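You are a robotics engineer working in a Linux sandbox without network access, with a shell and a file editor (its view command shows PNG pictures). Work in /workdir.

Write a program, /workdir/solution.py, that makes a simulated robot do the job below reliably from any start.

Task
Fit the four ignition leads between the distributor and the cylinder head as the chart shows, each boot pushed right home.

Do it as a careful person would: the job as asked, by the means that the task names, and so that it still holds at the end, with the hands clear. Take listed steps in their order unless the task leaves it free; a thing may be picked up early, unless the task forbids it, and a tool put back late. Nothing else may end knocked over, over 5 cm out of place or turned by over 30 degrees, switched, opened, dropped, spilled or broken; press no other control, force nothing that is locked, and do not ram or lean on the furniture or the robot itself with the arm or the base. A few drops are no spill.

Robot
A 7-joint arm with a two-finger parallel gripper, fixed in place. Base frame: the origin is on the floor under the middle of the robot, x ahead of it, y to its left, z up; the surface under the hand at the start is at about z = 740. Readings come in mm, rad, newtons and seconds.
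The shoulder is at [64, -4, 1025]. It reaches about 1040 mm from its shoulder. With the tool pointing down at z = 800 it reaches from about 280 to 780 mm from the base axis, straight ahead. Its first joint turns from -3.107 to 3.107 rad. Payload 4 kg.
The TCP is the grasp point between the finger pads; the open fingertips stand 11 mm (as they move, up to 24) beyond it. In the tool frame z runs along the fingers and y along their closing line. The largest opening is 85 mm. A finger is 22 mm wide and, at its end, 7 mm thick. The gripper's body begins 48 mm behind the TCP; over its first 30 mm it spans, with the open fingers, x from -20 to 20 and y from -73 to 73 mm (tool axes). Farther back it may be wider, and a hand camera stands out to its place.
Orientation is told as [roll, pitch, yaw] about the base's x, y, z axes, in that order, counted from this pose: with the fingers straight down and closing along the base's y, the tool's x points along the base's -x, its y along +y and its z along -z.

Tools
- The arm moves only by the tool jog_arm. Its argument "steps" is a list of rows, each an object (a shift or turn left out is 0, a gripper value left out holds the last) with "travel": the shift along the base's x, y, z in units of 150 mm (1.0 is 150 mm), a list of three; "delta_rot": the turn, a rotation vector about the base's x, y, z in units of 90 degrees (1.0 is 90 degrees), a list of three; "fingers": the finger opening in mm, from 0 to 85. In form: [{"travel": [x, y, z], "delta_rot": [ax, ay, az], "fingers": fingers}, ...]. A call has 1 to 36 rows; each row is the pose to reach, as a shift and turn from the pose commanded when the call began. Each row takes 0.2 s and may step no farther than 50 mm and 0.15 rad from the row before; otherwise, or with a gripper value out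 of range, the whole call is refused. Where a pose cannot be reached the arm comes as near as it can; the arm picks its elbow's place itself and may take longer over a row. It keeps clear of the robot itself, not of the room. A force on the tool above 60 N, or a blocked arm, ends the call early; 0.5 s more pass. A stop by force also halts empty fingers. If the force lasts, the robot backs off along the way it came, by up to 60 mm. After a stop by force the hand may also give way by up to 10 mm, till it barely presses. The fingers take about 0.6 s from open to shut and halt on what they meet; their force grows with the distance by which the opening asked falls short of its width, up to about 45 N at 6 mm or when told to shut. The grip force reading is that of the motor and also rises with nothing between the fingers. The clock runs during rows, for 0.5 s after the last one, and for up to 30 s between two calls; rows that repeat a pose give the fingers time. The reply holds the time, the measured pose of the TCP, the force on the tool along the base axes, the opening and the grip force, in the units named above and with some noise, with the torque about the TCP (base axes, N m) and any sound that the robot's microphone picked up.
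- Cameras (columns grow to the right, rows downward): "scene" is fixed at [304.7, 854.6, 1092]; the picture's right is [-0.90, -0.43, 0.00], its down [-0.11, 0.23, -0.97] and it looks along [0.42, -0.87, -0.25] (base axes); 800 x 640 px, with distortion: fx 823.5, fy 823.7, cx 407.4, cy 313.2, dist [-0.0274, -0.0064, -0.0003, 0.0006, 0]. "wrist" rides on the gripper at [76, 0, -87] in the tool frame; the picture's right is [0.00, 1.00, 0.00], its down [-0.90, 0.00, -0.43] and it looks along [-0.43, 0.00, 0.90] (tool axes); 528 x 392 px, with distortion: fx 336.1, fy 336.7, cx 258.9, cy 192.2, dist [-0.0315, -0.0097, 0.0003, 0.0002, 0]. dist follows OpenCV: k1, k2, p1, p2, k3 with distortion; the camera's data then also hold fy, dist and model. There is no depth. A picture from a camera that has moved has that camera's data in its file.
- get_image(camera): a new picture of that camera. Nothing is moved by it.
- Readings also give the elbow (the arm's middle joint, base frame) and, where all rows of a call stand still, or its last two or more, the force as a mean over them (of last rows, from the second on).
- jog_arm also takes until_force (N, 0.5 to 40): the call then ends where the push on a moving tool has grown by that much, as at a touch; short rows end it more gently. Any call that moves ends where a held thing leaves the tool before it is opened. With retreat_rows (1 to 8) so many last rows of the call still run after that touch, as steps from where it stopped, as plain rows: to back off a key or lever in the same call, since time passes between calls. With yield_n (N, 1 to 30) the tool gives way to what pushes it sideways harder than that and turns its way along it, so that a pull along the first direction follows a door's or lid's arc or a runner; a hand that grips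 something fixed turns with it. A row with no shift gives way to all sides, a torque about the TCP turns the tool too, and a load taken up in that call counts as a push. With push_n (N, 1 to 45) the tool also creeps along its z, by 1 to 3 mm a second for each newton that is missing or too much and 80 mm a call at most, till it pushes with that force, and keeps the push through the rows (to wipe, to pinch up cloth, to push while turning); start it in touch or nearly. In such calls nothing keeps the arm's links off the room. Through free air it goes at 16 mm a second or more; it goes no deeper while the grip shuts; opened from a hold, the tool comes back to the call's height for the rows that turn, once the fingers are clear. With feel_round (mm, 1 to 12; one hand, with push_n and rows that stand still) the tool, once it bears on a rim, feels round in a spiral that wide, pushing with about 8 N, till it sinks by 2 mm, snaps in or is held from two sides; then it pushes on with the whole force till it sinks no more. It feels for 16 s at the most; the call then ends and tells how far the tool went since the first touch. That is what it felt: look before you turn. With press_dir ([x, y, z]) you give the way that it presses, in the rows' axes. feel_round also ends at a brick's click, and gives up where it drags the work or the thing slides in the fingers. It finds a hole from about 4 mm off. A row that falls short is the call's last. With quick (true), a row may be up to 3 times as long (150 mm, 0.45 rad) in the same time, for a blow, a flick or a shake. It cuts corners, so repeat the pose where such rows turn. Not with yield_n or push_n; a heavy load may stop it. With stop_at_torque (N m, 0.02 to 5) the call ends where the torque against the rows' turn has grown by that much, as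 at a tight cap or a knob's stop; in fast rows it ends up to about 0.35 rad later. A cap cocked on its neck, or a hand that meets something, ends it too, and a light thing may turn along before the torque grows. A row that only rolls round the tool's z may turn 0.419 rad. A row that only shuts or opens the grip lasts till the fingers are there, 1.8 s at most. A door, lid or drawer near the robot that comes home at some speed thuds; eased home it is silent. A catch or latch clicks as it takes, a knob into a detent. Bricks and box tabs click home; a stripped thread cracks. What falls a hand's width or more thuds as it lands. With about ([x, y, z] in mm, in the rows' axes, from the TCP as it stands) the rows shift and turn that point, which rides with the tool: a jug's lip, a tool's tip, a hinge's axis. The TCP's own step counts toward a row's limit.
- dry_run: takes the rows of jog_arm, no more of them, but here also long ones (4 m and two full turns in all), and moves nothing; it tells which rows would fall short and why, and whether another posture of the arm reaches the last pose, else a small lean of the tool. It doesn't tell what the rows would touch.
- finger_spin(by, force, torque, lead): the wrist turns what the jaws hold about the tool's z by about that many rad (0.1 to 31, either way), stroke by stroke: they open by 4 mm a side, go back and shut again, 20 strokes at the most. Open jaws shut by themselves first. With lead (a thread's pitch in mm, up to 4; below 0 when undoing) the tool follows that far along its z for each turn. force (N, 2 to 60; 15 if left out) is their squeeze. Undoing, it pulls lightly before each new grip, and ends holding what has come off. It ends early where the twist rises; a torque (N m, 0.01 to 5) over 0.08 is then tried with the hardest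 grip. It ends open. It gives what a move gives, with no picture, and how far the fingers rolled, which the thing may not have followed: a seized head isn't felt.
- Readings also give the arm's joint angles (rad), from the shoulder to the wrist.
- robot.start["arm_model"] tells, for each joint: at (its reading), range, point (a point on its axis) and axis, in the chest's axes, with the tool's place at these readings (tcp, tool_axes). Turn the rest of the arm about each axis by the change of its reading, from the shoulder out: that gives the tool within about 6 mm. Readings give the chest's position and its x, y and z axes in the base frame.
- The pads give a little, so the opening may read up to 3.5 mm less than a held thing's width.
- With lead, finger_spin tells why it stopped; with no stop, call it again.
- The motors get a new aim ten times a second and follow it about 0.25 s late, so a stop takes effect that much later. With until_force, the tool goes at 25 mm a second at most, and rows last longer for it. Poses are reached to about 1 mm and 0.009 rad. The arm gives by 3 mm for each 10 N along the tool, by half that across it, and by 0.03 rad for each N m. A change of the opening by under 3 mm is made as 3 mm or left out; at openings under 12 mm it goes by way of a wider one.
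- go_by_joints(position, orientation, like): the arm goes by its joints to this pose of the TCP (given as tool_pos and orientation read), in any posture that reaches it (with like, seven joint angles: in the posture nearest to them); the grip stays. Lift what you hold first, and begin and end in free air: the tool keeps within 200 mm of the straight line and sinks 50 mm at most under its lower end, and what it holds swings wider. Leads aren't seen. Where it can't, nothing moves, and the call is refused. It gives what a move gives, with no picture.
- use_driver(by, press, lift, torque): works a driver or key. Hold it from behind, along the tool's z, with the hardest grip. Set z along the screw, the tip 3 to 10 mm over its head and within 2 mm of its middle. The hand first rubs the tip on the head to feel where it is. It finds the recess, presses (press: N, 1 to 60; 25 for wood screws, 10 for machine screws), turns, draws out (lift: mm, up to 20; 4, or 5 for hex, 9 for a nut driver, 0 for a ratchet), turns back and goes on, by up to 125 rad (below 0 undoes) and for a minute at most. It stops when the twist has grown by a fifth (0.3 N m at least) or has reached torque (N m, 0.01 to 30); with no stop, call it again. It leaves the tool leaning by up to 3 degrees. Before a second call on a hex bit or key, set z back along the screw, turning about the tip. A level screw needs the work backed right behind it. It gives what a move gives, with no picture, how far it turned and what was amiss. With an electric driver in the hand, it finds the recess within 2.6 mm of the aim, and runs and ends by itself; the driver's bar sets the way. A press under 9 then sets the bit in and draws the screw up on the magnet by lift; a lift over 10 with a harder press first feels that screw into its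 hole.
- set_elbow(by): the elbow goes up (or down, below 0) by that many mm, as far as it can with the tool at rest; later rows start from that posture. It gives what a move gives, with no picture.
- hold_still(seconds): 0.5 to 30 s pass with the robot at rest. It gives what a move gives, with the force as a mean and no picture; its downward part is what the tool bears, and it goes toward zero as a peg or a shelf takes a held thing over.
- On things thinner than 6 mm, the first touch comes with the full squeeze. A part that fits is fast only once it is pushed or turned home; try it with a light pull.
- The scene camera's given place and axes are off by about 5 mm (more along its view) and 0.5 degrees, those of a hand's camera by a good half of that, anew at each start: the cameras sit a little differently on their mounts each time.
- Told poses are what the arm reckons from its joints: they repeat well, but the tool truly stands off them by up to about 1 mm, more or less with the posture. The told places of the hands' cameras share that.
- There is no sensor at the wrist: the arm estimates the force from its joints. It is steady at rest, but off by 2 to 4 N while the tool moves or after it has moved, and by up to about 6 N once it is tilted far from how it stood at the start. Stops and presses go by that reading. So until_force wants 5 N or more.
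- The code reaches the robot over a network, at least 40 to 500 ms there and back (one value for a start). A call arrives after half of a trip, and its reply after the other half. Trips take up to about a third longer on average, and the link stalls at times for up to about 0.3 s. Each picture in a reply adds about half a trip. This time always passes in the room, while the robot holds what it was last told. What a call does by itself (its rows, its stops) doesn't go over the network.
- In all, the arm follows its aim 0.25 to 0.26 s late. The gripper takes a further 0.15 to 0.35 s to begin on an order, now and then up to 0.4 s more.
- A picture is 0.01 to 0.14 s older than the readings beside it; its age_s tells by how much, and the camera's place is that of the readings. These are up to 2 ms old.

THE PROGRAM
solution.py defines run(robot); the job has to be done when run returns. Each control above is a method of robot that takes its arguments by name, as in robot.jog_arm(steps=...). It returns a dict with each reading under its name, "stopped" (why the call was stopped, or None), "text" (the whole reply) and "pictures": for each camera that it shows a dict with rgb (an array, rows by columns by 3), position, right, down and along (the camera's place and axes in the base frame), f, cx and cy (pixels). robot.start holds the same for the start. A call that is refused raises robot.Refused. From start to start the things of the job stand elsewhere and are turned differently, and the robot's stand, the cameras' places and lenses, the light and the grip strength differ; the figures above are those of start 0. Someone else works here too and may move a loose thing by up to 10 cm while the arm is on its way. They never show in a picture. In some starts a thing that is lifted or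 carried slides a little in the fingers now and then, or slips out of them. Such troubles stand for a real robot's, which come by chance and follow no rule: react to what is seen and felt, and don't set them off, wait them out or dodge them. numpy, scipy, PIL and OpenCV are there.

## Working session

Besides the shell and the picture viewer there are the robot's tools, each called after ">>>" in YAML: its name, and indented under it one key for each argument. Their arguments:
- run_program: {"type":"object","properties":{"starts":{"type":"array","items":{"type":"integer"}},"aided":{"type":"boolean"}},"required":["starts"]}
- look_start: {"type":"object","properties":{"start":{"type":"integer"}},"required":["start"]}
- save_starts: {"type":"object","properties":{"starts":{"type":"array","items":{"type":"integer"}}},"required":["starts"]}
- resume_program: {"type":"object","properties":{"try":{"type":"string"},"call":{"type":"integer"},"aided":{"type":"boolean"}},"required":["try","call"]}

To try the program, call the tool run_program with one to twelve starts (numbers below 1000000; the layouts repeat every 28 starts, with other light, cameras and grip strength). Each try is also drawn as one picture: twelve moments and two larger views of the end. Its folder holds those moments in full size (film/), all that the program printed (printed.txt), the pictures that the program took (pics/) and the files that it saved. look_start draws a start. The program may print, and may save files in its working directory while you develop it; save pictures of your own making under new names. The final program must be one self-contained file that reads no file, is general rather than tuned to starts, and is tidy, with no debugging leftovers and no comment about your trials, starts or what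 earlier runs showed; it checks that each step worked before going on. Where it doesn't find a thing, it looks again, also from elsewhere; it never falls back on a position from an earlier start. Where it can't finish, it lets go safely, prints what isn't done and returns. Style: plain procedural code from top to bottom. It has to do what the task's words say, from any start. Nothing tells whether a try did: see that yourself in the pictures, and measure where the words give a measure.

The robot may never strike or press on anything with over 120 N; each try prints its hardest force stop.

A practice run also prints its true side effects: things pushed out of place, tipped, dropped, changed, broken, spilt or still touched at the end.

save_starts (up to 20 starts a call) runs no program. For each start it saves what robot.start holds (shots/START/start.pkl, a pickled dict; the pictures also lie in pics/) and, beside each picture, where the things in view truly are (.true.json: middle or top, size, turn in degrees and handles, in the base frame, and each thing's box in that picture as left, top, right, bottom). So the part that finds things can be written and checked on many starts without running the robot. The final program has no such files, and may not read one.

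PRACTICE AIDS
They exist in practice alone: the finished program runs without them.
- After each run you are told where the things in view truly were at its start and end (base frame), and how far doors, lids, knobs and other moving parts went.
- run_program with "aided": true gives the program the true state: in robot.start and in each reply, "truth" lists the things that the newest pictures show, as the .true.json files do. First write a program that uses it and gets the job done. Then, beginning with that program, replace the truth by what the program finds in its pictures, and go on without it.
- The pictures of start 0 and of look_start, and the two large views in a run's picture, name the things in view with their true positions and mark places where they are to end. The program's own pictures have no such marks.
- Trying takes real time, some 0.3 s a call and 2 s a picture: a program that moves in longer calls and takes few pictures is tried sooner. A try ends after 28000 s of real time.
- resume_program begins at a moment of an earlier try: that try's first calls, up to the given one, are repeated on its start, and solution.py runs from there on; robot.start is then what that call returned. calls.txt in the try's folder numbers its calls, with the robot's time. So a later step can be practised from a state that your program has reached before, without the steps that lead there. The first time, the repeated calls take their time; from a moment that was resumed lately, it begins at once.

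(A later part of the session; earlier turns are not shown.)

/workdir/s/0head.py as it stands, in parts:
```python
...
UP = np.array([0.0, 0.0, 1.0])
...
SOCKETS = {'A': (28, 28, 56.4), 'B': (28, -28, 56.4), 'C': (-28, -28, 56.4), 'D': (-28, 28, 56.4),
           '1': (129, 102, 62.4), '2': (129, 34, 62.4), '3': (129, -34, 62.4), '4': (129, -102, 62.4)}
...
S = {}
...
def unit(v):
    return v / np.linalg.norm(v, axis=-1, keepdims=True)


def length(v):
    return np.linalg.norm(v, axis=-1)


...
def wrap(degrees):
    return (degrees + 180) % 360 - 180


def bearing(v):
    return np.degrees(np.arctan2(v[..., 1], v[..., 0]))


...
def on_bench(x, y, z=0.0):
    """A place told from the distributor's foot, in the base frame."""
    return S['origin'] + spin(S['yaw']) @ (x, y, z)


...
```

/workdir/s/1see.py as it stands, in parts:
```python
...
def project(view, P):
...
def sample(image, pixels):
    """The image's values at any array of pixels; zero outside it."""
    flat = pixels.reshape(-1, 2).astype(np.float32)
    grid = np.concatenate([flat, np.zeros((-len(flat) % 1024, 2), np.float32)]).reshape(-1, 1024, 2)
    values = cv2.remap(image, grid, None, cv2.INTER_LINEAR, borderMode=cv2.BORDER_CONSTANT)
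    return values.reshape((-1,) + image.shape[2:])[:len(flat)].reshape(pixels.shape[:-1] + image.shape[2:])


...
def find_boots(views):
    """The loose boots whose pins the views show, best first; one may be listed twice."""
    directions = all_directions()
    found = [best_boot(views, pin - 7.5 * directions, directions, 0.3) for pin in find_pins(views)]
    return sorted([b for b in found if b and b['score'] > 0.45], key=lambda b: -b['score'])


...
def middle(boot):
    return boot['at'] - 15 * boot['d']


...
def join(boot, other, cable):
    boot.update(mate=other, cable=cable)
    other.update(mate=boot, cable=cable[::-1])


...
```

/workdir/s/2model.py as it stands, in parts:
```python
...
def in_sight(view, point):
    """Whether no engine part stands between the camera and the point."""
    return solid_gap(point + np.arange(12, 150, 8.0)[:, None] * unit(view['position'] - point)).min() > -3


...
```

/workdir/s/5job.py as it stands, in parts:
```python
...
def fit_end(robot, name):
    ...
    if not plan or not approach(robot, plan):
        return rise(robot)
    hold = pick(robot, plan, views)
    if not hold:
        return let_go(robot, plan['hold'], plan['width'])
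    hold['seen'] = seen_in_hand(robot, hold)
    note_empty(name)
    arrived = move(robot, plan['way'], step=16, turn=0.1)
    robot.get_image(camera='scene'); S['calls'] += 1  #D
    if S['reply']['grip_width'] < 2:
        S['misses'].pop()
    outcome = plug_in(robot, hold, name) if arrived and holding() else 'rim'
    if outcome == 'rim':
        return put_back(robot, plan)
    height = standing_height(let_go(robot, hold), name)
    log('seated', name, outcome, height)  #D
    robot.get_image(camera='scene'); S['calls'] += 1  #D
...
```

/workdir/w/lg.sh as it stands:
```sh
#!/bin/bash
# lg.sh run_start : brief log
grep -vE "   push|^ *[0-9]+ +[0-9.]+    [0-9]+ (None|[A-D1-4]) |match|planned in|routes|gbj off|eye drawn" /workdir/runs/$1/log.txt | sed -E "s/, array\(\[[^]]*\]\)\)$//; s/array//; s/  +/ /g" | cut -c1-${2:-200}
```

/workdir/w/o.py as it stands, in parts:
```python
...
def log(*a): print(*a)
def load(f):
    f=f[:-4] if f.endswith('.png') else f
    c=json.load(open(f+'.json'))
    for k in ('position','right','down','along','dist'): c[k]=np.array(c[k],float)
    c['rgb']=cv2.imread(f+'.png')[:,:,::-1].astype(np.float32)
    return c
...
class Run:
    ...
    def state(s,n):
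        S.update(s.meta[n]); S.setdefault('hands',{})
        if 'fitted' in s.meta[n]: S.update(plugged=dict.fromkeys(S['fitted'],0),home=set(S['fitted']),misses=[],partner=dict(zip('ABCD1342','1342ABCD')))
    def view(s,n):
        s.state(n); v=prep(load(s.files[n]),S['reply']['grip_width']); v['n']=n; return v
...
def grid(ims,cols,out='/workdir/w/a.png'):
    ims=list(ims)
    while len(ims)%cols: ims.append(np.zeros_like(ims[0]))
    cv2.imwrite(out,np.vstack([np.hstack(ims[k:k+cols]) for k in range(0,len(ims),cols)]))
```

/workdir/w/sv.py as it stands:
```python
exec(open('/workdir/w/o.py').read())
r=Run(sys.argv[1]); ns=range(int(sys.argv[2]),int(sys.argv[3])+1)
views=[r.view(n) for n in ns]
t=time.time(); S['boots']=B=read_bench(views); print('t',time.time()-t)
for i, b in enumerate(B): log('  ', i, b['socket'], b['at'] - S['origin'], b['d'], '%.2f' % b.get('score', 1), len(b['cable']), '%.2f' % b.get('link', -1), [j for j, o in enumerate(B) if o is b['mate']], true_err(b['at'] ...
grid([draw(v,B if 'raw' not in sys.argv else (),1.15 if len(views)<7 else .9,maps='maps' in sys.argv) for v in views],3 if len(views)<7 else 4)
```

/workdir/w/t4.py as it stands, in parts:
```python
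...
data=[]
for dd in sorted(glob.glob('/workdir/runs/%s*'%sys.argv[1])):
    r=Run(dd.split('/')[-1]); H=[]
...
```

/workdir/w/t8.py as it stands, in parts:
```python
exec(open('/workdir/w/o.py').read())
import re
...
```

View /workdir/w/a.png

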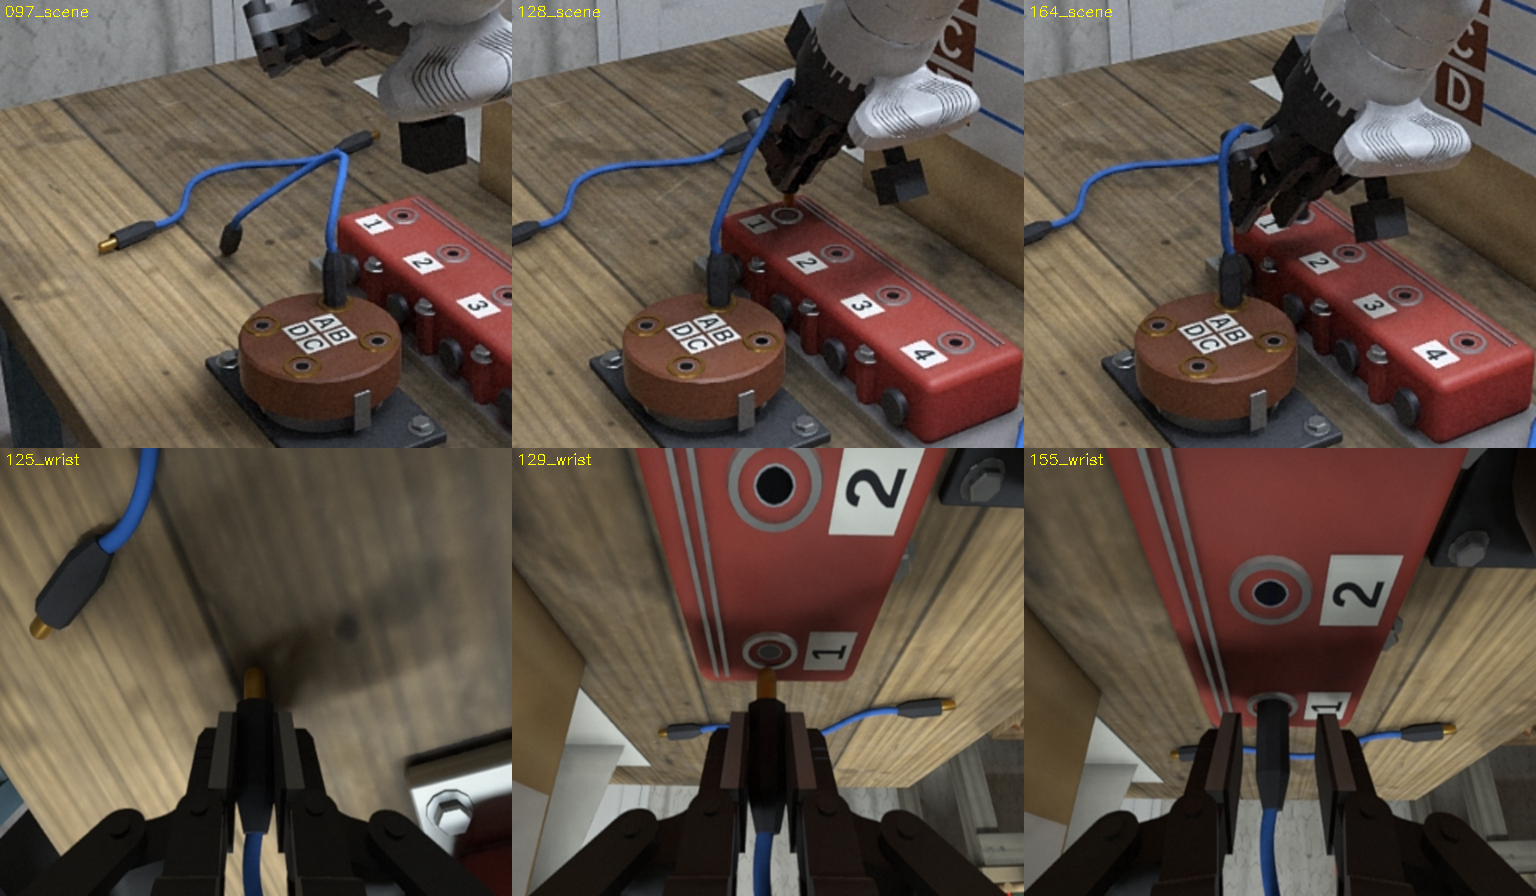

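```bash
cd /workdir && cat > w/t9.py <<'E'
exec(open('/workdir/w/o.py').read())
import re
P=dict(zip('1234','ADBC'))
rows=[]
for d in sorted(glob.glob('/workdir/runs/%s*'%sys.argv[1])):
    txt=open(d+'/log.txt').read()
    for seg in txt.split('=====')[1:]:
        n=seg.split()[0]
        pl=re.findall(r"plan \w .*?kind \((\d+), (\w).*?about (\S+) swing (\S+) lean (\d+)",seg)
        if n in P and pl and 'seated' in seg:
            k,f,ab,sw,lean=pl[-1]
            rel=wrap(float(lean)-bearing(np.array(SOCKETS[P[n]])-SOCKETS[n]))
            after=seg[seg.rindex('press'):seg.index('seated')]
            sh=[np.linalg.norm([float(x) for x in m.split()]) for m in re.findall(r'short \[(.*?)\]',after)]
            rows.append((abs(rel),'%s:%s k%s%s %d%s'%(d.split('start')[1],n,k,f=='T' and 'f' or '',rel,' SNAG%.0f'%max(sh) if sh else '')+(' STOP' if 'stopped' in after else '')))
print('; '.join(r[1] for r in sorted(rows)))
E
python3 w/t9.py '01[67]'; w/lg.sh 017_start44 200 | sed -n '/===== C/,$p' | head -40
```

```text
37:2 k35 -2; 39:2 k35 -2; 51:2 k35 12 SNAG4; 53:2 k35 12; 51:1 k35 38; 45:1 k35 53 SNAG3 STOP; 53:1 k35 53; 22:2 k35 72 SNAG3; 13:3 k45 78; 1:3 k45 78; 22:3 k45 78; 37:3 k45 78; 38:3 k45 78 SNAG3; 39:3 k35 78; 40:3 k45 78 SNAG3; 49:3 k45 78 SNAG3; 4:3 k35 78; 5:3 k35 78 SNAG4; 8:3 k35 78 SNAG3; 40:4 k55 85; 4:4 k45 85 SNAG2; 5:4 k45 85; 18:2 k35 87; 1:2 k35 87; 20:2 k25 87; 38:2 k45 87 SNAG4; 3:2 k35 87; 40:2 k35 87; 44:2 k35 87; 49:2 k35 87; 4:2 k35 87 SNAG21; 54:2 k45 87; 5:2 k35 87 SNAG24; 6:2 k25 87; 42:2 k25 -92 SNAG6; 52:2 k35 -92; 8:2 k35 -92 SNAG9; 18:3 k35 93; 19:3 k35 93 SNAG4; 20:3 k35 93 SNAG3; 3:3 k35 93; 42:3 k45 93; 44:3 k45 93; 45:3 k45 93 SNAG3; 51:3 k35 93 SNAG3; 52:3 k45 93; 53:3 k45 93; 54:3 k35 93 SNAG3; 6:3 k35 93; 7:3 k45 93 SNAG4;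 13:1 k35 -96; 19:1 k35 -96; 20:1 k35 -96 SNAG3; 22:1 k35 -96; 39:1 k45 -96; 40:1 k35 -96 SNAG2; 44:1 k35 -96; 49:1 k35 -96 SNAG3; 4:1 k35 -96 SNAG3; 6:1 k35 -96 SNAG4; 7:1 k35 -96; 8:1 k35 -96 SNAG3; 13:4 k35 100; 18:4 k45 100 SNAG3; 1:4 k55 100; 22:4 k45 100; 37:4 k35 100; 38:4 k45 100 SNAG4; 39:4 k45 100; 44:4 k45 100; 45:4 k45 100; 49:4 k45 100 SNAG3; 51:4 k45 100 SNAG4; 54:4 k55 100; 8:4 k35 100; 13:2 k25 102; 19:2 k25 102; 45:2 k25 102 SNAG2; 7:2 k25 102 SNAG9 STOP; 37:1 k35 -111; 38:1 k35 -111; 3:1 k35 -111; 42:1 k35 -111 SNAG3; 5:1 k35 -111; 20:4 k35 115; 3:4 k35 115; 42:4 k35 115; 52:4 k45 115 SNAG2; 53:4 k45 115; 6:4 k35 115; 7:4 k35 115; 1:1 k35 -126; 54:1 k45 -126; 19:4 k25 130; 18:1 k35 -141
369 641.2 ===== C 0
369 641.2 plan C 119 21 ('kind (35, False, 5.8) w 28 grip 0.40 static 2.23 carry 0.00 strain 1.04 about 178 swing [565. 25. 740.] lean 165', ([835.93, 392.78, 747.3 ])
373 654.0 measure [87, 88] q 0.80 [ 0.38 -1.35 0.39] [-0.01 -0.03 0.03] 0.99 [836.31 391.43 747.69] [ 0.97 -0.24 0.01] ERR [0.7 0.6 0.62] tilt 90/90 yaw 76/76.0
373 654.0 plan C 74 20 ('kind (35, False, 5.8) w 28 grip 0.40 static 2.24 carry 0.00 strain 1.26 about 179 swing [565. 25. 740.] lean 165', ([836.31, 391.43, 747.69])
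380 667.4 pre 89 [ 0.08 0.41 -0.29] [0. 0. 0.] ERR [0.78 0.98 0.32] tilt 90/90 yaw 76/76.0
382 670.5 at [ 0.11 0.53 -1.19] [-1.1 0.6 2.6]
383 672.1 shut 14.8 42.9 [-0.29 1.63 -0.89] [-0.6 -0.3 3.9]
384 672.1 hand 90 [ 0.28 -0.34 0.17] [-0. -0. 0.] 14.8 ERR [1.14 0.45 0.31] tilt 90/90 yaw 76/76.0
387 694.1 short [ 0.5 -1.64 -1.51] [ 0. -0.01 -0. ] [0.47 0.54 0.12 2.18 1.86 0.31 0.69]
389 694.1 hand 91 [ 0.38 -0. 0.22] [-0. 0. 0.] 14.8 ERR [ 0.93 0.3 -0.27] tilt 1/1 yaw 87/-174.0
401 708.6 jog: None snap [-0.7 -0.2 20.2]
406 714.5 press C home [3.8 0.6 0.6]
412 725.1 seated C home 0.0
424 746.6 survey [93, 94, 95, 96, 97] 1.4s [0.97, 0.96, 0.91, 0.99, 0.97, 0.98, 0.96, 0.04]
424 746.6 ===== 4 0
424 746.6 plan 4 2073 19 ('kind (35, False, 11.0) w 28 grip 0.00 static 0.11 carry 0.28 strain 0.11 about 67 swing 55.0 lean 255', ([ 606.23, -132.05, 752.5 ])
430 763.3 measure [98, 99] q 0.79 [-0.74 0.21 0.53] [-0.01 -0. 0. ] 0.82 [ 605.49 -131.84 753.04] [-0.02 -0.49 -0.87] ERR [ 0.79 0.47 -0.6 ] tilt 29/29 yaw 177/61.0
430 763.3 plan 4 2147 19 ('kind (35, False, 11.0) w 28 grip 0.00 static 0.10 carry 0.28 strain 0.11 about 68 swing 55.0 lean 255', ([ 605.49, -131.84, 753.04])
434 769.4 pre 100 [0.03 0.06 0.2 ] [-0. 0. -0.] ERR [ 0.84 0.52 -0.39] tilt 29/29 yaw 177/61.0
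436 772.4 at [-0.46 0.05 -0.32] [-0.9 -0.3 0.3]
437 773.8 shut 15.7 42.7 [-0.06 0.55 -0.02] [-1.2 -0.7 0.3]
438 773.8 hand 101 [-0.37 -0.17 -0.21] [ 0. -0. -0.] 15.7 ERR [ 0.78 -0.09 -0.61] tilt 29/30 yaw 177/61.0
439 780.6 short [-2.9 6.85 -4.83] [-0.01 -0.02 -0.02] [ 0.01 1.05 0.64 1.11 1.95 -1.4 2.09]
441 787.5 short [ 3.09 -7.22 4.91] [0.03 0.01 0.02] [ 0.59 1.03 1.03 2.15 0.84 -0.57 2.38]
462 829.2 survey [103, 104, 105, 106, 107, 108, 109] 1.6s [1.0, 0.96, 0.98, 0.89, 0.94, 0.99, 0.98, 0.23]
462 829.2 ===== 4 1
462 829.2 plan 4 1221 4 ('kind (45, False, 11.0) w 28 grip 0.02 static 0.07 carry 0.31 strain 0.05 about 21 swing 25.0 lean 255', ([655.3 , -21.64, 755.74])
468 842.0 measure [110, 111] q 0.62 [ 0.46 0.6 -2.14] [ 0.03 -0.03 0. ] 0.75 [655.76 -21.04 753.6 ] [ 0.04 -0.11 -0.99] ERR [ 0.3 0.41 -0.49] tilt 7/7 yaw 17/157.0
468 842.0 plan 4 1429 4 ('kind (45, False, 11.0) w 28 grip 0.00 static 0.10 carry 0.31 strain 0.05 about 8 swing 24.0 lean 255', ([655.76, -21.04, 753.6 ])
472 847.8 pre 112 [ 0.08 0.1 -0.05] [ 0.01 0.01 -0. ] ERR [ 0.3 0.43 -0.53] tilt 7/7 yaw 22/157.0
474 851.0 at [0.02 0.11 0.26] [-0.2 0.1 -1.4]
475 852.4 shut 15.9 42.8 [0.42 0.61 0.36] [ 0.9 -0.4 -0.3]
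476 852.4 hand 113 [0.08 0.47 0.04] [ 0. 0. -0.] 15.9 ERR [ 0.49 0.35 -0.52] tilt 6/7 yaw 22/156.0
479 858.2 hand 114 [0.64 0.85 0.33] [-0. 0. 0.] 15.9 ERR [ 0.76 -0.56 -0.12] tilt 0/1 yaw 138/164.0
494 876.5 jog: None snap [-1.5 0.6 24.4]
501 884.9 press 4 home [3.3 0.9 1.2]
507 894.3 seated 4 home -0.5
523 922.0 survey [116, 117, 118, 119, 120, 121, 122] 1.7s [0.9, 0.96, 0.91, 0.94, 0.98, 0.96, 0.94, 0.9]
```

```bash
cd /workdir && cat > w/pc.py <<'E'
# pc.py run:call[,call..] ... : pictures taken at get_image calls (scene ones cropped round the engine)
exec(open('/workdir/w/o.py').read())
ims=[]
for a in sys.argv[1:]:
    run,cs=a.split(':'); r=Run(run); r.state(8)
    calls=[int(l.split()[0]) for l in open(r.dir+'/calls.txt') if 'get_image' in l]
    fs=sorted(glob.glob(r.dir+'/pics/*.png'),key=lambda f:int(os.path.basename(f).split('_')[0]))[2:]
    for c in cs.split(','):
        i=int(np.argmin(np.abs(np.array(calls)-int(c)))); v=load(fs[i]); im=v['rgb'].astype(np.uint8)[:,:,::-1]
        if 'scene' in fs[i]:
            u=project(v,on_bench(70,0,100)); w=int(400*v['f']/length(v['position']-on_bench(70,0,100)))
            im=cv2.getRectSubPix(np.ascontiguousarray(im),(w,int(w*.75)),tuple(u))
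        im=cv2.resize(im,(512,384),interpolation=cv2.INTER_CUBIC); cv2.putText(im,'%s %d'%(run,calls[i]),(4,16),0,.5,(0,255,255),1); ims.append(im)
grid(ims,3)
E
python3 w/pc.py 017_start44:413,438,440 017_start49:496,521,523 017_start54:422,448,450; grep -E "^ *(522|449) " runs/017_start49/log.txt runs/017_start54/log.txt
```

```text
runs/017_start49/log.txt:522  817.6    short [-3.24  6.8  -5.6 ] [-0.01 -0.02 -0.02] [-0.09  1.08  0.63  1.02 -1.16  1.46 -1.04]
runs/017_start54/log.txt:449  701.6    short [-4.93  8.57 -6.84] [-0.02 -0.02 -0.04] [-0.42  1.09  0.38  1.03 -1.06  1.51 -0.87]
```

View /workdir/w/a.png

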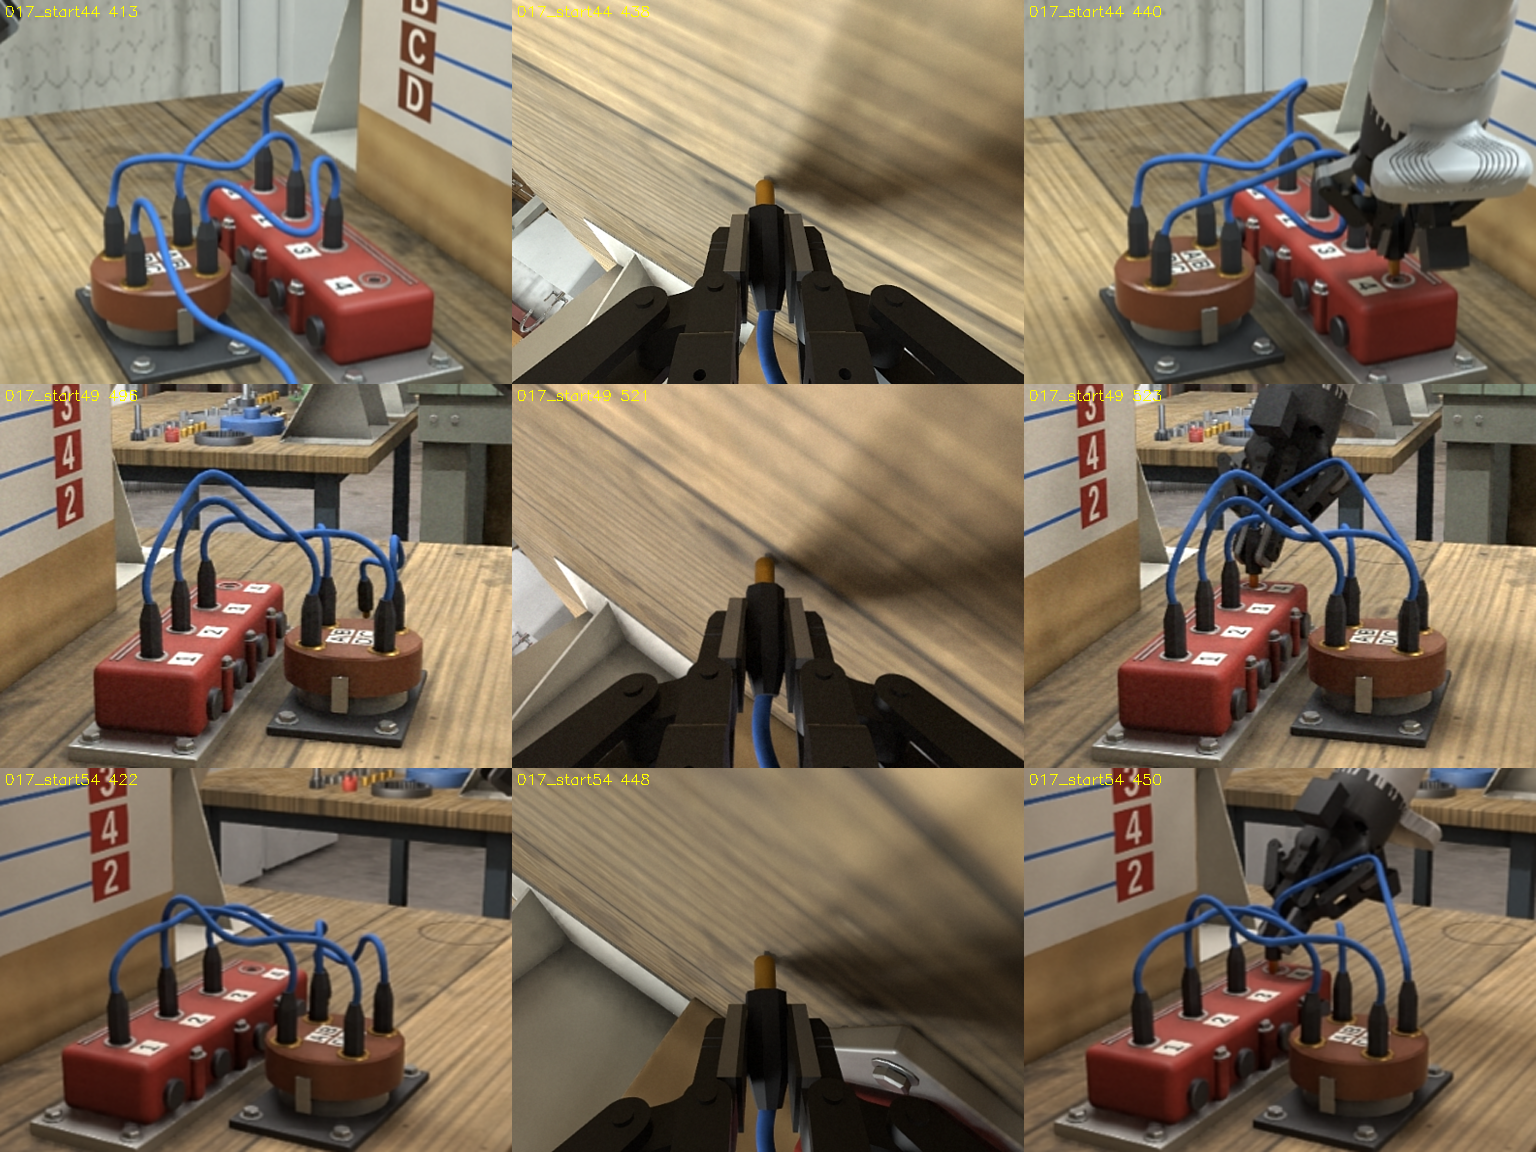

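```bash
cd /workdir && cat > w/t10.py <<'E'
exec(open('/workdir/w/o.py').read())
import re
data=[]
H=np.arange(-10,60,1.0); W=np.arange(-16,16.1,1.0)
for dd in sorted(glob.glob('/workdir/runs/%s*'%sys.argv[1])):
    r=Run(dd.split('/')[-1]); txt=open(dd+'/log.txt').read()
    for ns in re.findall(r'survey \[([\d, ]+)\]',txt)[:14]:
        ns=[int(n) for n in ns.split(',')]; views=[r.view(n) for n in ns]
        T=np.array([t['centre'] for n in ns for t in r.meta[n]['truth'] if 'boot' in t['name']])
        for name,s in S['sockets'].items():
            full=length(T-s-13*UP).min()<8
            pats=[]
            for v in views:
                side=unit(np.cross(UP,v['position']-s))
                px=project(v,s+H[:,None,None]*UP+W[:,None]*side)
                pats.append((sample(v['rgb'],px).astype(np.uint8),sample(v['maps'],px).astype(np.float16),unit(v['position']-s)))
            data.append((dd[-11:],ns[0],name,full,pats))
pickle.dump(data,open('/tmp/occ.pkl','wb'))
E
time python3 w/t10.py '01[67]'; cat > w/t11.py <<'E'
import pickle,numpy as np,cv2
data=pickle.load(open('/tmp/occ.pkl','rb'))
def old(p):
    m=np.array([q[1][[20,26,32],16] for q in p],float); return (m[...,0]+m[...,2]).sum()/m[...,3].sum()
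sc=np.array([old(d[4]) for d in data]); full=np.array([d[3] for d in data])
print(np.sort(sc[full])[:20].round(2),np.sort(sc[~full])[::-1][:20].round(2))
idx=[i for i in np.argsort(sc) if full[i]][:24:4]+[i for i in np.argsort(-sc) if not full[i]][:18:3]
rows=[]
for i in idx:
    ims=[cv2.resize(q[0][::-1,:,::-1],None,fx=2.4,fy=2.2) for q in data[i][4]]
    while len(ims)<8: ims.append(np.zeros_like(ims[0]))
    im=np.hstack(ims); cv2.putText(im,'%s %s %s %s %.2f'%(*data[i][:4],sc[i]),(4,14),0,.5,(0,255,255),1); rows.append(im)
cv2.imwrite('/workdir/w/a.png',np.hstack([np.vstack(rows[:6]),np.vstack(rows[6:])]))
E
python3 w/t11.py
```

```text
[0.43 0.46 0.47 0.49 0.5  0.53 0.54 0.55 0.6  0.6  0.6  0.6  0.61 0.64
 0.64 0.64 0.65 0.66 0.66 0.67] [0.95 0.94 0.91 0.91 0.9  0.82 0.81 0.74 0.59 0.51 0.5  0.49 0.49 0.48
 0.47 0.44 0.41 0.4  0.4  0.4 ]
real	0m53.541s
user	0m51.391s
sys	0m1.284s
```

View /workdir/w/a.png

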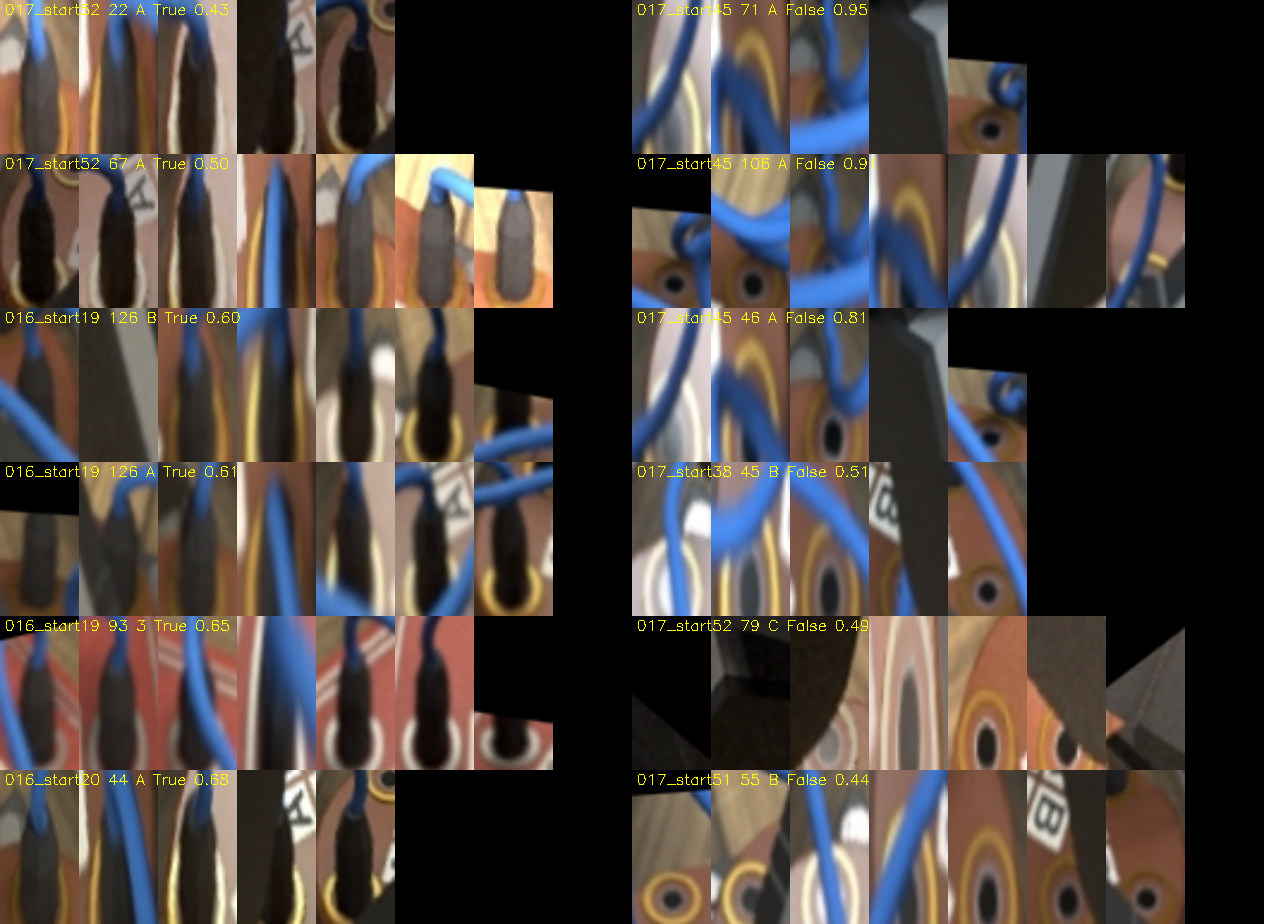

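```bash
cd /workdir && cat > w/t12.py <<'E'
import pickle,numpy as np,cv2
np.set_printoptions(linewidth=200)
data=pickle.load(open('/tmp/occ.pkl','rb')); full=np.array([d[3] for d in data])
def ramp(v,a,b): return np.clip((v-a)/(b-a),0,1)
def red(rgb): return (rgb[...,0]-rgb[...,1])/(rgb[...,0]+rgb[...,1]+40)
def f1(p,h0,h1,w,agg):
    out=[]
    for rgb,m,back in p:
        rgb=rgb[10+h0:11+h1:2,16-w:17+w].astype(float); m=m[10+h0:11+h1:2,16-w:17+w].astype(float)
        ok=(m[...,3]>.99)&(rgb[...,2]<rgb[...,0]+10)
        if ok.mean()>0.3:
            lo,hi=np.percentile(rgb[ok][:,0],(5,95)); out.append((hi-lo)/(hi+lo+40))
    return agg(out) if out else 0
def f2(p,h0,h1,w,agg):
    out=[]
    for rgb,m,back in p:
        rgb=rgb[10+h0:11+h1:2,16-w:17+w].astype(float); m=m[10+h0:11+h1:2,16-w:17+w].astype(float)
        ok=(m[...,3]>.99)&(rgb[...,2]<rgb[...,0]+10)
        if ok.mean()>0.3:
            out.append(rgb[ok][:,0].std()/(rgb[ok][:,0].mean()+40)+red(rgb[ok]).mean())
    return agg(out) if out else 0
for f in (f1,f2):
  for a in ((0,24,5,np.median),(0,14,5,np.median),(0,24,5,np.mean),(2,26,4,np.mean)):
    sc=np.array([f(d[4],*a) for d in data])
    print(f.__name__,a[:3],a[3].__name__,np.sort(sc[full])[::-1][:6].round(2),np.sort(sc[~full])[:10].round(2))
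E
python3 w/t12.py; python3 w/sv.py 017_start52 22 26 | tail -9
```

```text
f1 (0, 24, 5) median [0.28 0.27 0.26 0.25 0.25 0.25] [0.   0.11 0.12 0.22 0.23 0.23 0.23 0.23 0.24 0.24]
f1 (0, 14, 5) median [0.25 0.24 0.23 0.22 0.21 0.21] [0.   0.22 0.22 0.23 0.25 0.25 0.28 0.28 0.31 0.31]
f1 (0, 24, 5) mean [0.27 0.27 0.26 0.25 0.25 0.24] [0.   0.2  0.22 0.26 0.26 0.27 0.27 0.27 0.28 0.28]
f1 (2, 26, 4) mean [0.21 0.21 0.21 0.21 0.21 0.2 ] [0.   0.   0.24 0.24 0.25 0.26 0.26 0.27 0.27 0.27]
f2 (0, 24, 5) median [0.18 0.17 0.16 0.16 0.15 0.15] [0.   0.16 0.17 0.19 0.19 0.19 0.22 0.22 0.23 0.23]
f2 (0, 14, 5) median [0.22 0.17 0.16 0.15 0.14 0.14] [0.   0.16 0.17 0.21 0.22 0.22 0.23 0.23 0.24 0.24]
f2 (0, 24, 5) mean [0.2  0.2  0.19 0.18 0.17 0.17] [0.   0.17 0.19 0.19 0.2  0.21 0.21 0.21 0.22 0.22]
f2 (2, 26, 4) mean [0.14 0.14 0.14 0.13 0.13 0.13] [0.   0.   0.19 0.19 0.2  0.21 0.21 0.21 0.21 0.22]
t 1.6922097206115723
   0 A [28.   28.   56.24] [-0. -0. -1.] 1.00 50 -1.00 [5] ERR [-0.53  0.1   0.24] tilt 0/1 yaw 90/-38.0
   1 None [190.75 325.26   6.5 ] [ 0.99  0.12 -0.07] 0.85 51 0.31 [2] ERR [-0.65 -0.19  0.4 ] tilt 86/90 yaw 97/95.0
   2 None [-98.31 298.37   9.11] [-0.99 -0.11  0.08] 0.81 51 0.31 [1] ERR [-0.95 -0.14  1.08] tilt 95/90 yaw 96/95.0
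   3 None [ 240.07 -174.84    7.84] [1.   0.03 0.01] 0.72 51 0.34 [4] ERR [-0.44 -0.16  0.72] tilt 91/90 yaw 92/91.0
   4 None [ -49.91 -182.48    7.18] [-1.   -0.02  0.02] 0.71 51 0.34 [3] ERR [-0.44 -0.07 -0.08] tilt 91/90 yaw 91/91.0
   5 None [118.81 222.43  13.56] [ 0.27  0.45 -0.85] 0.23 50 -1.00 [0] ERR [-1.22 -0.27 -0.35] tilt 31/32 yaw 149/-152.0
```

View /workdir/w/a.png

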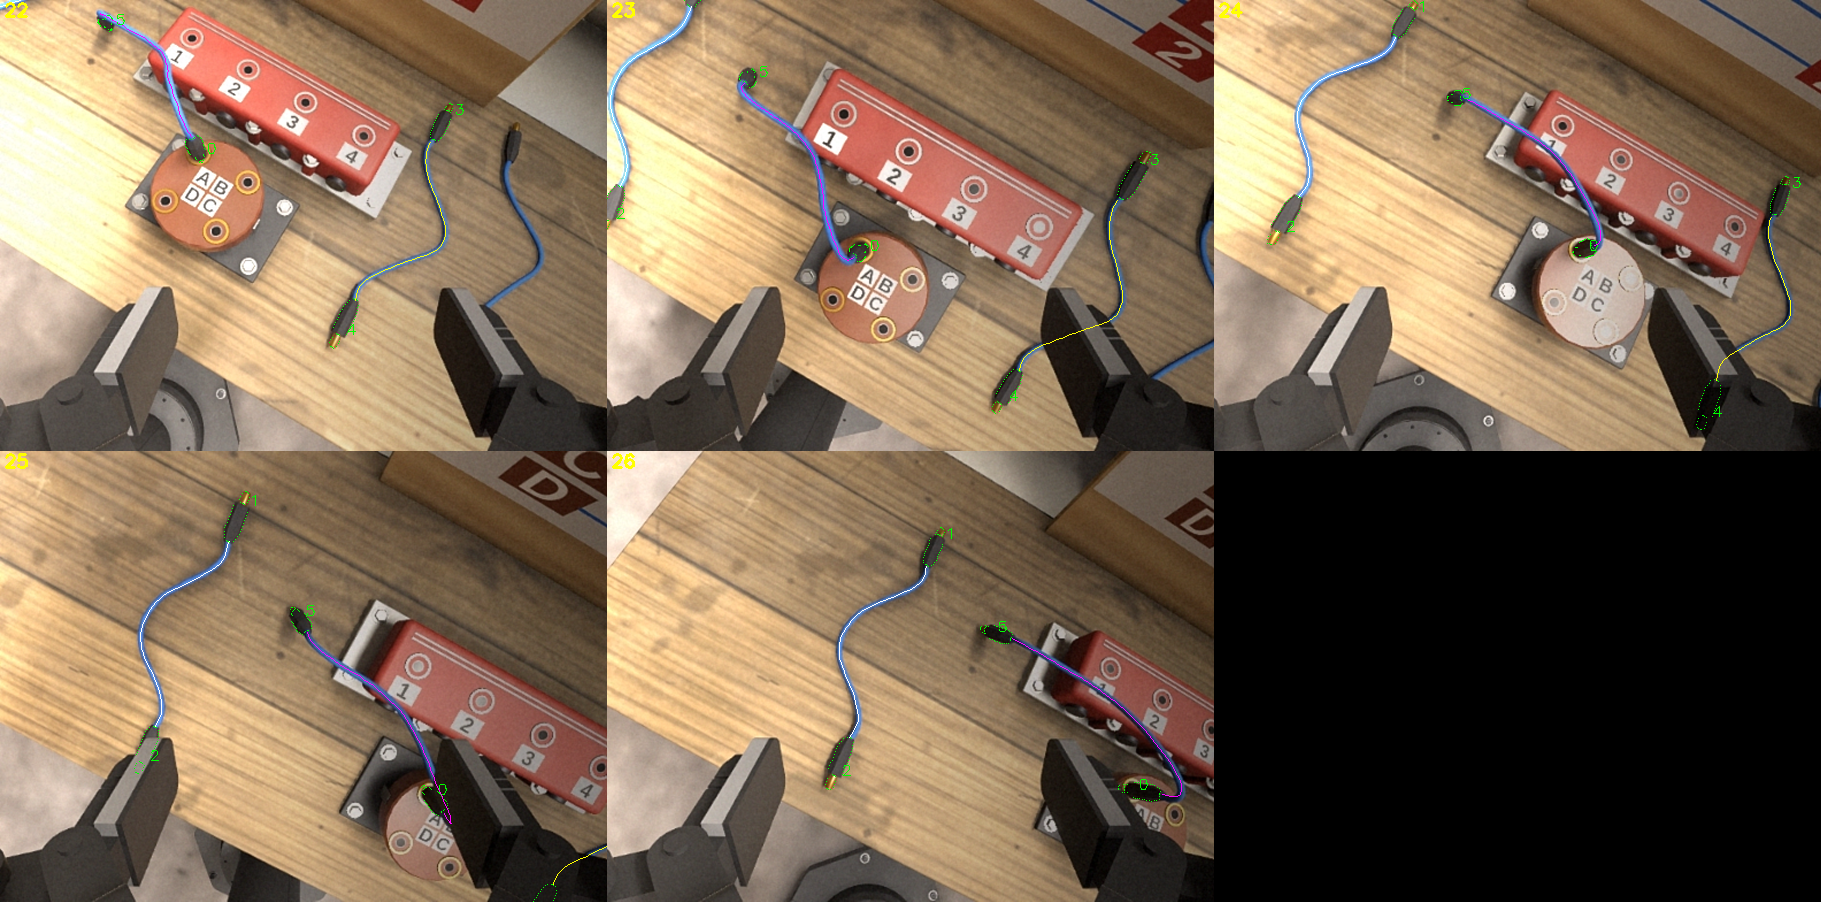

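```bash
cd /workdir && cat >> w/t12.py <<'E'
print()
def bl(p):
    m=np.array([q[1][[53,55],16] for q in p],float); return m[...,2].sum()/(m[...,3].sum()+1e-6)
def dk(p):
    out=[]
    for rgb,m,back in p:
        rgb=rgb[12:37:2].astype(float); ok=(m[12:37:2,:,3]>.99)&(rgb[...,2]<rgb[...,0]+10)
        w=np.abs(np.arange(33)-16)
        i,o=ok&(w<=4),ok&(w>=11)
        if i.sum()>30 and o.sum()>30: out.append(rgb[i][:,0].mean()/rgb[o][:,0].mean())
    return np.mean(out) if out else 0
b=np.array([bl(d[4]) for d in data]); s=np.array([f2(d[4],2,26,4,np.mean) for d in data]); k=np.array([dk(d[4]) for d in data])
print('blue',np.sort(b[full])[:10].round(2),np.sort(b[~full])[::-1][:14].round(2))
print('dark',np.sort(k[full])[::-1][:10].round(2),np.sort(k[~full])[:14].round(2))
for i in np.flatnonzero(~full&((b>.5)|(k<.75))): print(data[i][:3],b[i].round(2),s[i].round(2),k[i].round(2))
E
python3 w/t12.py | sed -n '10,$p' | head -40; cat > w/t13.py <<'E'
exec(open('/workdir/w/o.py').read())
import re
for dd in sorted(glob.glob('/workdir/runs/01[67]*')):
    r=Run(dd.split('/')[-1]); txt=open(dd+'/log.txt').read()
    ns=[int(n) for n in re.findall(r'survey \[([\d, ]+)\]',txt)[0].split(',')]
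    views=[r.view(n) for n in ns]; B=find_boots(views); out=[]
    for v in views:
        rgb=cv2.GaussianBlur(v['rgb'],(0,0),.7); R,g,b=rgb.transpose(2,0,1)
        warm, hue = (R - b) / (R + b + 20), (g - b) / (np.abs(R - b) + 1)
        wood = (v['maps'][...,3] > 0) & (warm > 0.06) & (warm < 0.32) & (hue > 0.42) & (hue < 1.1) & (R > 60) & (R < 235)
        tone=np.median(rgb[wood],0); rgb=rgb*(np.array([1.15,1,.77])*tone[1]/tone).astype(np.float32)
        for bt in B:
            px=project(v,bt['at']-np.arange(4,30,4)[:,None]*bt['d']); m=sample(v['maps'],px)
            if m[:,3].min()>.99 and in_sight(v,middle(bt)):
                c=np.median(sample(rgb,px),0); out.append(((c[0]-c[2])/(c[0]+c[2]+10),c.max(),c.max()/tone[1],m[:,0].mean()))
    out=np.array(out); print(dd[-7:],tone.round(),'warm',np.percentile(out[:,0],(5,50,95)),'max',np.percentile(out[:,1],(50,95)).round(),'rel',np.percentile(out[:,2],(50,95)),'map',np.percentile(out[:,3],(10,50)))
E
python3 w/t13.py
```

```text
blue [0.43 0.44 0.44 0.45 0.47 0.49 0.5  0.51 0.53 0.54] [0.91 0.5  0.37 0.35 0.35 0.33 0.33 0.33 0.33 0.33 0.33 0.32 0.31 0.31]
dark [0.46 0.44 0.43 0.43 0.43 0.41 0.41 0.41 0.41 0.41] [0.   0.   0.   0.   0.53 0.57 0.7  0.71 0.71 0.71 0.74 0.74 0.74 0.74]
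('016_start20', 44, '2') 0.0 0.41 0.75
('/016_start6', 44, '2') 0.09 0.41 0.74
('017_start37', 44, '2') 0.0 0.38 0.74
('017_start38', 45, 'B') 0.91 0.28 0.71
('017_start40', 47, '2') 0.0 0.4 0.71
('017_start44', 45, '2') 0.0 0.41 0.75
('017_start45', 46, 'A') 0.33 0.32 0.53
('017_start45', 46, '2') 0.0 0.37 0.74
('017_start45', 57, 'A') 0.2 0.25 0.0
('017_start45', 71, 'A') 0.33 0.0 0.0
('017_start45', 82, 'A') 0.2 0.23 0.0
('017_start45', 95, 'A') 0.33 0.0 0.0
('017_start45', 106, 'A') 0.2 0.29 0.57
('017_start52', 79, 'C') 0.0 0.31 0.7
('017_start52', 91, '2') 0.0 0.34 0.74
('017_start52', 103, 'C') 0.0 0.32 0.71
('017_start52', 127, '2') 0.0 0.34 0.74
('017_start54', 45, '2') 0.0 0.4 0.74
_start1 [142. 125.  94.] warm [-0.02 -0.    0.01] max [65. 86.] rel [0.5  0.58] map [1. 1.]
start13 [170. 152. 120.] warm [-0.01  0.01  0.02] max [76. 94.] rel [0.52 0.64] map [0.98 1.  ]
start18 [152. 138. 112.] warm [-0.02 -0.01  0.  ] max [67. 77.] rel [0.52 0.66] map [1. 1.]
start19 [127. 109.  82.] warm [-0.01  0.01  0.02] max [57. 80.] rel [0.51 0.64] map [1. 1.]
start20 [155. 138. 101.] warm [-0.01  0.01  0.02] max [65. 81.] rel [0.51 0.64] map [1. 1.]
start22 [108.  96.  78.] warm [-0.03 -0.01  0.  ] max [59. 75.] rel [0.49 0.64] map [1. 1.]
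_start3 [188. 164. 137.] warm [-0.03 -0.01  0.02] max [ 84. 105.] rel [0.57 0.68] map [0.89 1.  ]
_start4 [121. 109.  86.] warm [-0.02 -0.01 -0.  ] max [61. 77.] rel [0.52 0.58] map [1. 1.]
_start5 [162. 143. 119.] warm [-0.03 -0.    0.01] max [64. 82.] rel [0.5  0.59] map [1. 1.]
_start6 [162. 145. 121.] warm [-0.03 -0.02  0.01] max [64. 86.] rel [0.52 0.61] map [1. 1.]
_start7 [171. 157. 129.] warm [-0.03 -0.01  0.01] max [71. 86.] rel [0.53 0.66] map [1. 1.]
_start8 [179. 162. 135.] warm [-0.02 -0.01  0.01] max [65. 83.] rel [0.49 0.62] map [1. 1.]
start37 [159. 142. 110.] warm [-0.02 -0.01  0.01] max [60. 77.] rel [0.51 0.67] map [1. 1.]
start38 [129. 116.  94.] warm [-0.03 -0.01  0.01] max [65. 80.] rel [0.5  0.63] map [1. 1.]
start39 [160. 145. 114.] warm [-0.03 -0.01  0.01] max [63. 79.] rel [0.53 0.64] map [1. 1.]
start40 [177. 161. 131.] warm [-0.01  0.    0.01] max [72. 86.] rel [0.51 0.67] map [1. 1.]
start42 [185. 165. 130.] warm [-0.01  0.    0.01] max [69. 88.] rel [0.51 0.64] map [1. 1.]
start44 [161. 142. 109.] warm [-0.03 -0.02  0.01] max [84. 94.] rel [0.54 0.62] map [1. 1.]
start45 [161. 148. 123.] warm [-0.02 -0.01  0.01] max [67. 78.] rel [0.51 0.67] map [1. 1.]
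start49 [195. 170. 135.] warm [-0.02 -0.    0.01] max [72. 88.] rel [0.52 0.66] map [1. 1.]
start51 [147. 130. 102.] warm [-0.02 -0.01  0.  ] max [57. 69.] rel [0.52 0.71] map [1. 1.]
start52 [177. 149. 114.] warm [0.   0.02 0.04] max [ 80. 136.] rel [0.59 1.03] map [0.15 1.  ]
start53 [131. 109.  84.] warm [-0.02 -0.    0.01] max [58. 72.] rel [0.49 0.62] map [1. 1.]
start54 [159. 140. 110.] warm [-0.02 -0.    0.01] max [56. 75.] rel [0.51 0.59] map [1. 1.]
```

```bash
cd /workdir && cat > w/t12.py <<'E'
import pickle,numpy as np,cv2
np.set_printoptions(linewidth=200)
data=pickle.load(open('/tmp/occ.pkl','rb')); full=np.array([d[3] for d in data])
def bl(p):
    m=np.array([q[1][[53,55],16] for q in p],float); return m[...,2].sum()/(m[...,3].sum()+1e-6)
def dk(p,pc):
    out=[0.5]
    for rgb,m,back in p:
        rgb=rgb[10:37:2].astype(float); ok=(m[10:37:2,:,3]>.99)&(rgb[...,2]<rgb[...,0]+10)
        i=ok&(np.abs(np.arange(33)-16)<=5)
        if i.any(): out+=list(rgb[i][:,0]/(np.percentile(rgb[ok][:,0],pc)+1))
    return np.mean(out)
b=np.array([bl(d[4]) for d in data])
for pc in (70,80,90):
  for wb in (0,.15,.3):
    k=np.array([dk(d[4],pc) for d in data])-wb*b
    print(pc,wb,np.sort(k[full])[::-1][:8].round(2),np.sort(k[~full])[:10].round(2))
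E
python3 w/t12.py
```

```text
70 0 [0.46 0.45 0.44 0.44 0.44 0.43 0.43 0.43] [0.69 0.7  0.7  0.71 0.72 0.72 0.72 0.73 0.73 0.74]
70 0.15 [0.32 0.31 0.31 0.3  0.3  0.3  0.3  0.3 ] [0.62 0.64 0.67 0.67 0.68 0.7  0.71 0.71 0.71 0.71]
70 0.3 [0.22 0.21 0.2  0.2  0.19 0.19 0.18 0.18] [0.48 0.59 0.62 0.63 0.64 0.65 0.66 0.69 0.69 0.7 ]
80 0 [0.39 0.39 0.39 0.39 0.39 0.38 0.38 0.38] [0.66 0.66 0.68 0.68 0.69 0.69 0.69 0.69 0.7  0.7 ]
80 0.15 [0.28 0.27 0.26 0.26 0.25 0.25 0.25 0.24] [0.58 0.61 0.63 0.64 0.64 0.65 0.67 0.68 0.68 0.69]
80 0.3 [0.17 0.17 0.16 0.16 0.16 0.15 0.15 0.14] [0.44 0.56 0.59 0.59 0.6  0.6  0.62 0.65 0.66 0.67]
90 0 [0.36 0.36 0.35 0.35 0.35 0.35 0.34 0.34] [0.62 0.63 0.63 0.64 0.64 0.65 0.65 0.65 0.65 0.65]
90 0.15 [0.24 0.22 0.22 0.21 0.21 0.21 0.21 0.21] [0.53 0.58 0.59 0.59 0.6  0.6  0.6  0.63 0.64 0.64]
90 0.3 [0.13 0.13 0.12 0.12 0.12 0.11 0.11 0.11] [0.4  0.53 0.54 0.55 0.55 0.55 0.56 0.61 0.61 0.62]
```

```bash
cd /workdir && sed -n '/===== A 0/,/===== A 1/p' runs/017_start42/log.txt | grep -vE "^ *[0-9]+ +[0-9.]+    [0-9]+ (None|[A-D1-4]) " | cut -c1-330; grep -E "^ *(116|117|118|520|523|525) " runs/017_start52/log.txt | cut -c1-200; python3 w/pc.py 017_start42:46,213,241,271 017_start37:214,246
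```

```text
 29   56.6 ===== A 0
 29   56.6 plan A 1486 21 ('kind (45, False, 5.8) w 28 grip 0.40 static 0.78 carry 0.00 strain 0.39 about 48 swing [565.  52. 740.] lean 240', array([392.01, 126.69, 746.71]), array([-0.02,  1.16, -0.75,  1.14, -2.75, -1.8 , -0.49]))
 29   56.6    routes [50.23 54.47 38.46  0.39  0.  ]
 39   83.7 measure [14, 15] q 0.86 [ 0.39 -0.18  0.12] [ 0.   -0.    0.01] 0.83 [392.4  126.52 746.82] [-0.98 -0.22  0.  ] ERR [ 0.09  0.33 -0.24] tilt 90/90 yaw 103/102.0
 39   83.7    match 0.65
 39   83.7    match 0.99
 39   83.7 plan A 180 12 ('kind (55, False, 5.8) w 28 grip 0.70 static 0.85 carry 0.00 strain 0.41 about 33 swing [544.  42. 740.] lean 225', array([392.4 , 126.52, 746.82]), array([ 0.83,  1.13,  1.13,  1.38, -0.7 ,  1.79, -2.57]))
 40   85.8    routes [101.09 100.37  85.99  86.42  60.18]
 44   93.0    gbj off [-0.32  0.53 -0.67  1.39 -2.02 -0.81 -0.05] [-0.24  0.36 -0.51  1.37 -1.47 -0.21 -0.11] the arm was blocked (hand on something outside); the commanded pose is now the measured one
 46   96.2    routes [33.14  0.  ]
 63  124.7 survey [16, 17, 18, 19, 20, 21, 22] 3.9s [0.08, 0.18, 0.33, 0.32, 0.19, 0.0, 0.02, 0.16]
 63  124.7 ===== A 1
116  238.8    refused [-0.07  0.52 -0.85  1.44  0.78  1.34 -1.4 ] [-0.39 -0.16 -0.7   2.22  0.55  0.59 -1.27]
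117  244.4    refused [-0.02 -0.15 -0.01  1.35 -0.01  1.3   0.01] [-0.39 -0.16 -0.7   2.22  0.55  0.59 -1.27]
117  244.4    refused [-0.02 -0.15 -0.01  1.35 -0.01  1.3   0.01] [-0.4  -0.16 -0.7   2.23  0.54  0.58 -1.26]
118  245.7    refused [-0.02 -0.15 -0.01  1.35 -0.01  1.3   0.01] [-0.4  -0.16 -0.7   2.23  0.54  0.58 -1.26]
118  245.7    refused [-0.02 -0.15 -0.01  1.35 -0.01  1.3   0.01] [-0.4  -0.16 -0.69  2.23  0.54  0.57 -1.26]
520 1192.4    refused [0.96 1.   1.03 1.15 0.01 1.9  1.08] [ 1.98  0.79  2.03  2.13 -0.6   0.8  -0.31]
523 1202.2    refused [ 1.48  0.53  1.49  1.93 -0.42  0.92 -0.27] [ 1.98  0.79  2.03  2.13 -0.6   0.8  -0.31]
523 1202.2    refused [ 1.48  0.53  1.49  1.93 -0.42  0.92 -0.27] [ 2.08  0.6   1.98  2.16 -0.36  0.67 -0.54]
525 1210.8    refused [ 1.    0.22  0.93  1.75 -0.15  0.98 -0.29] [ 2.08  0.6   1.98  2.16 -0.36  0.67 -0.54]
```

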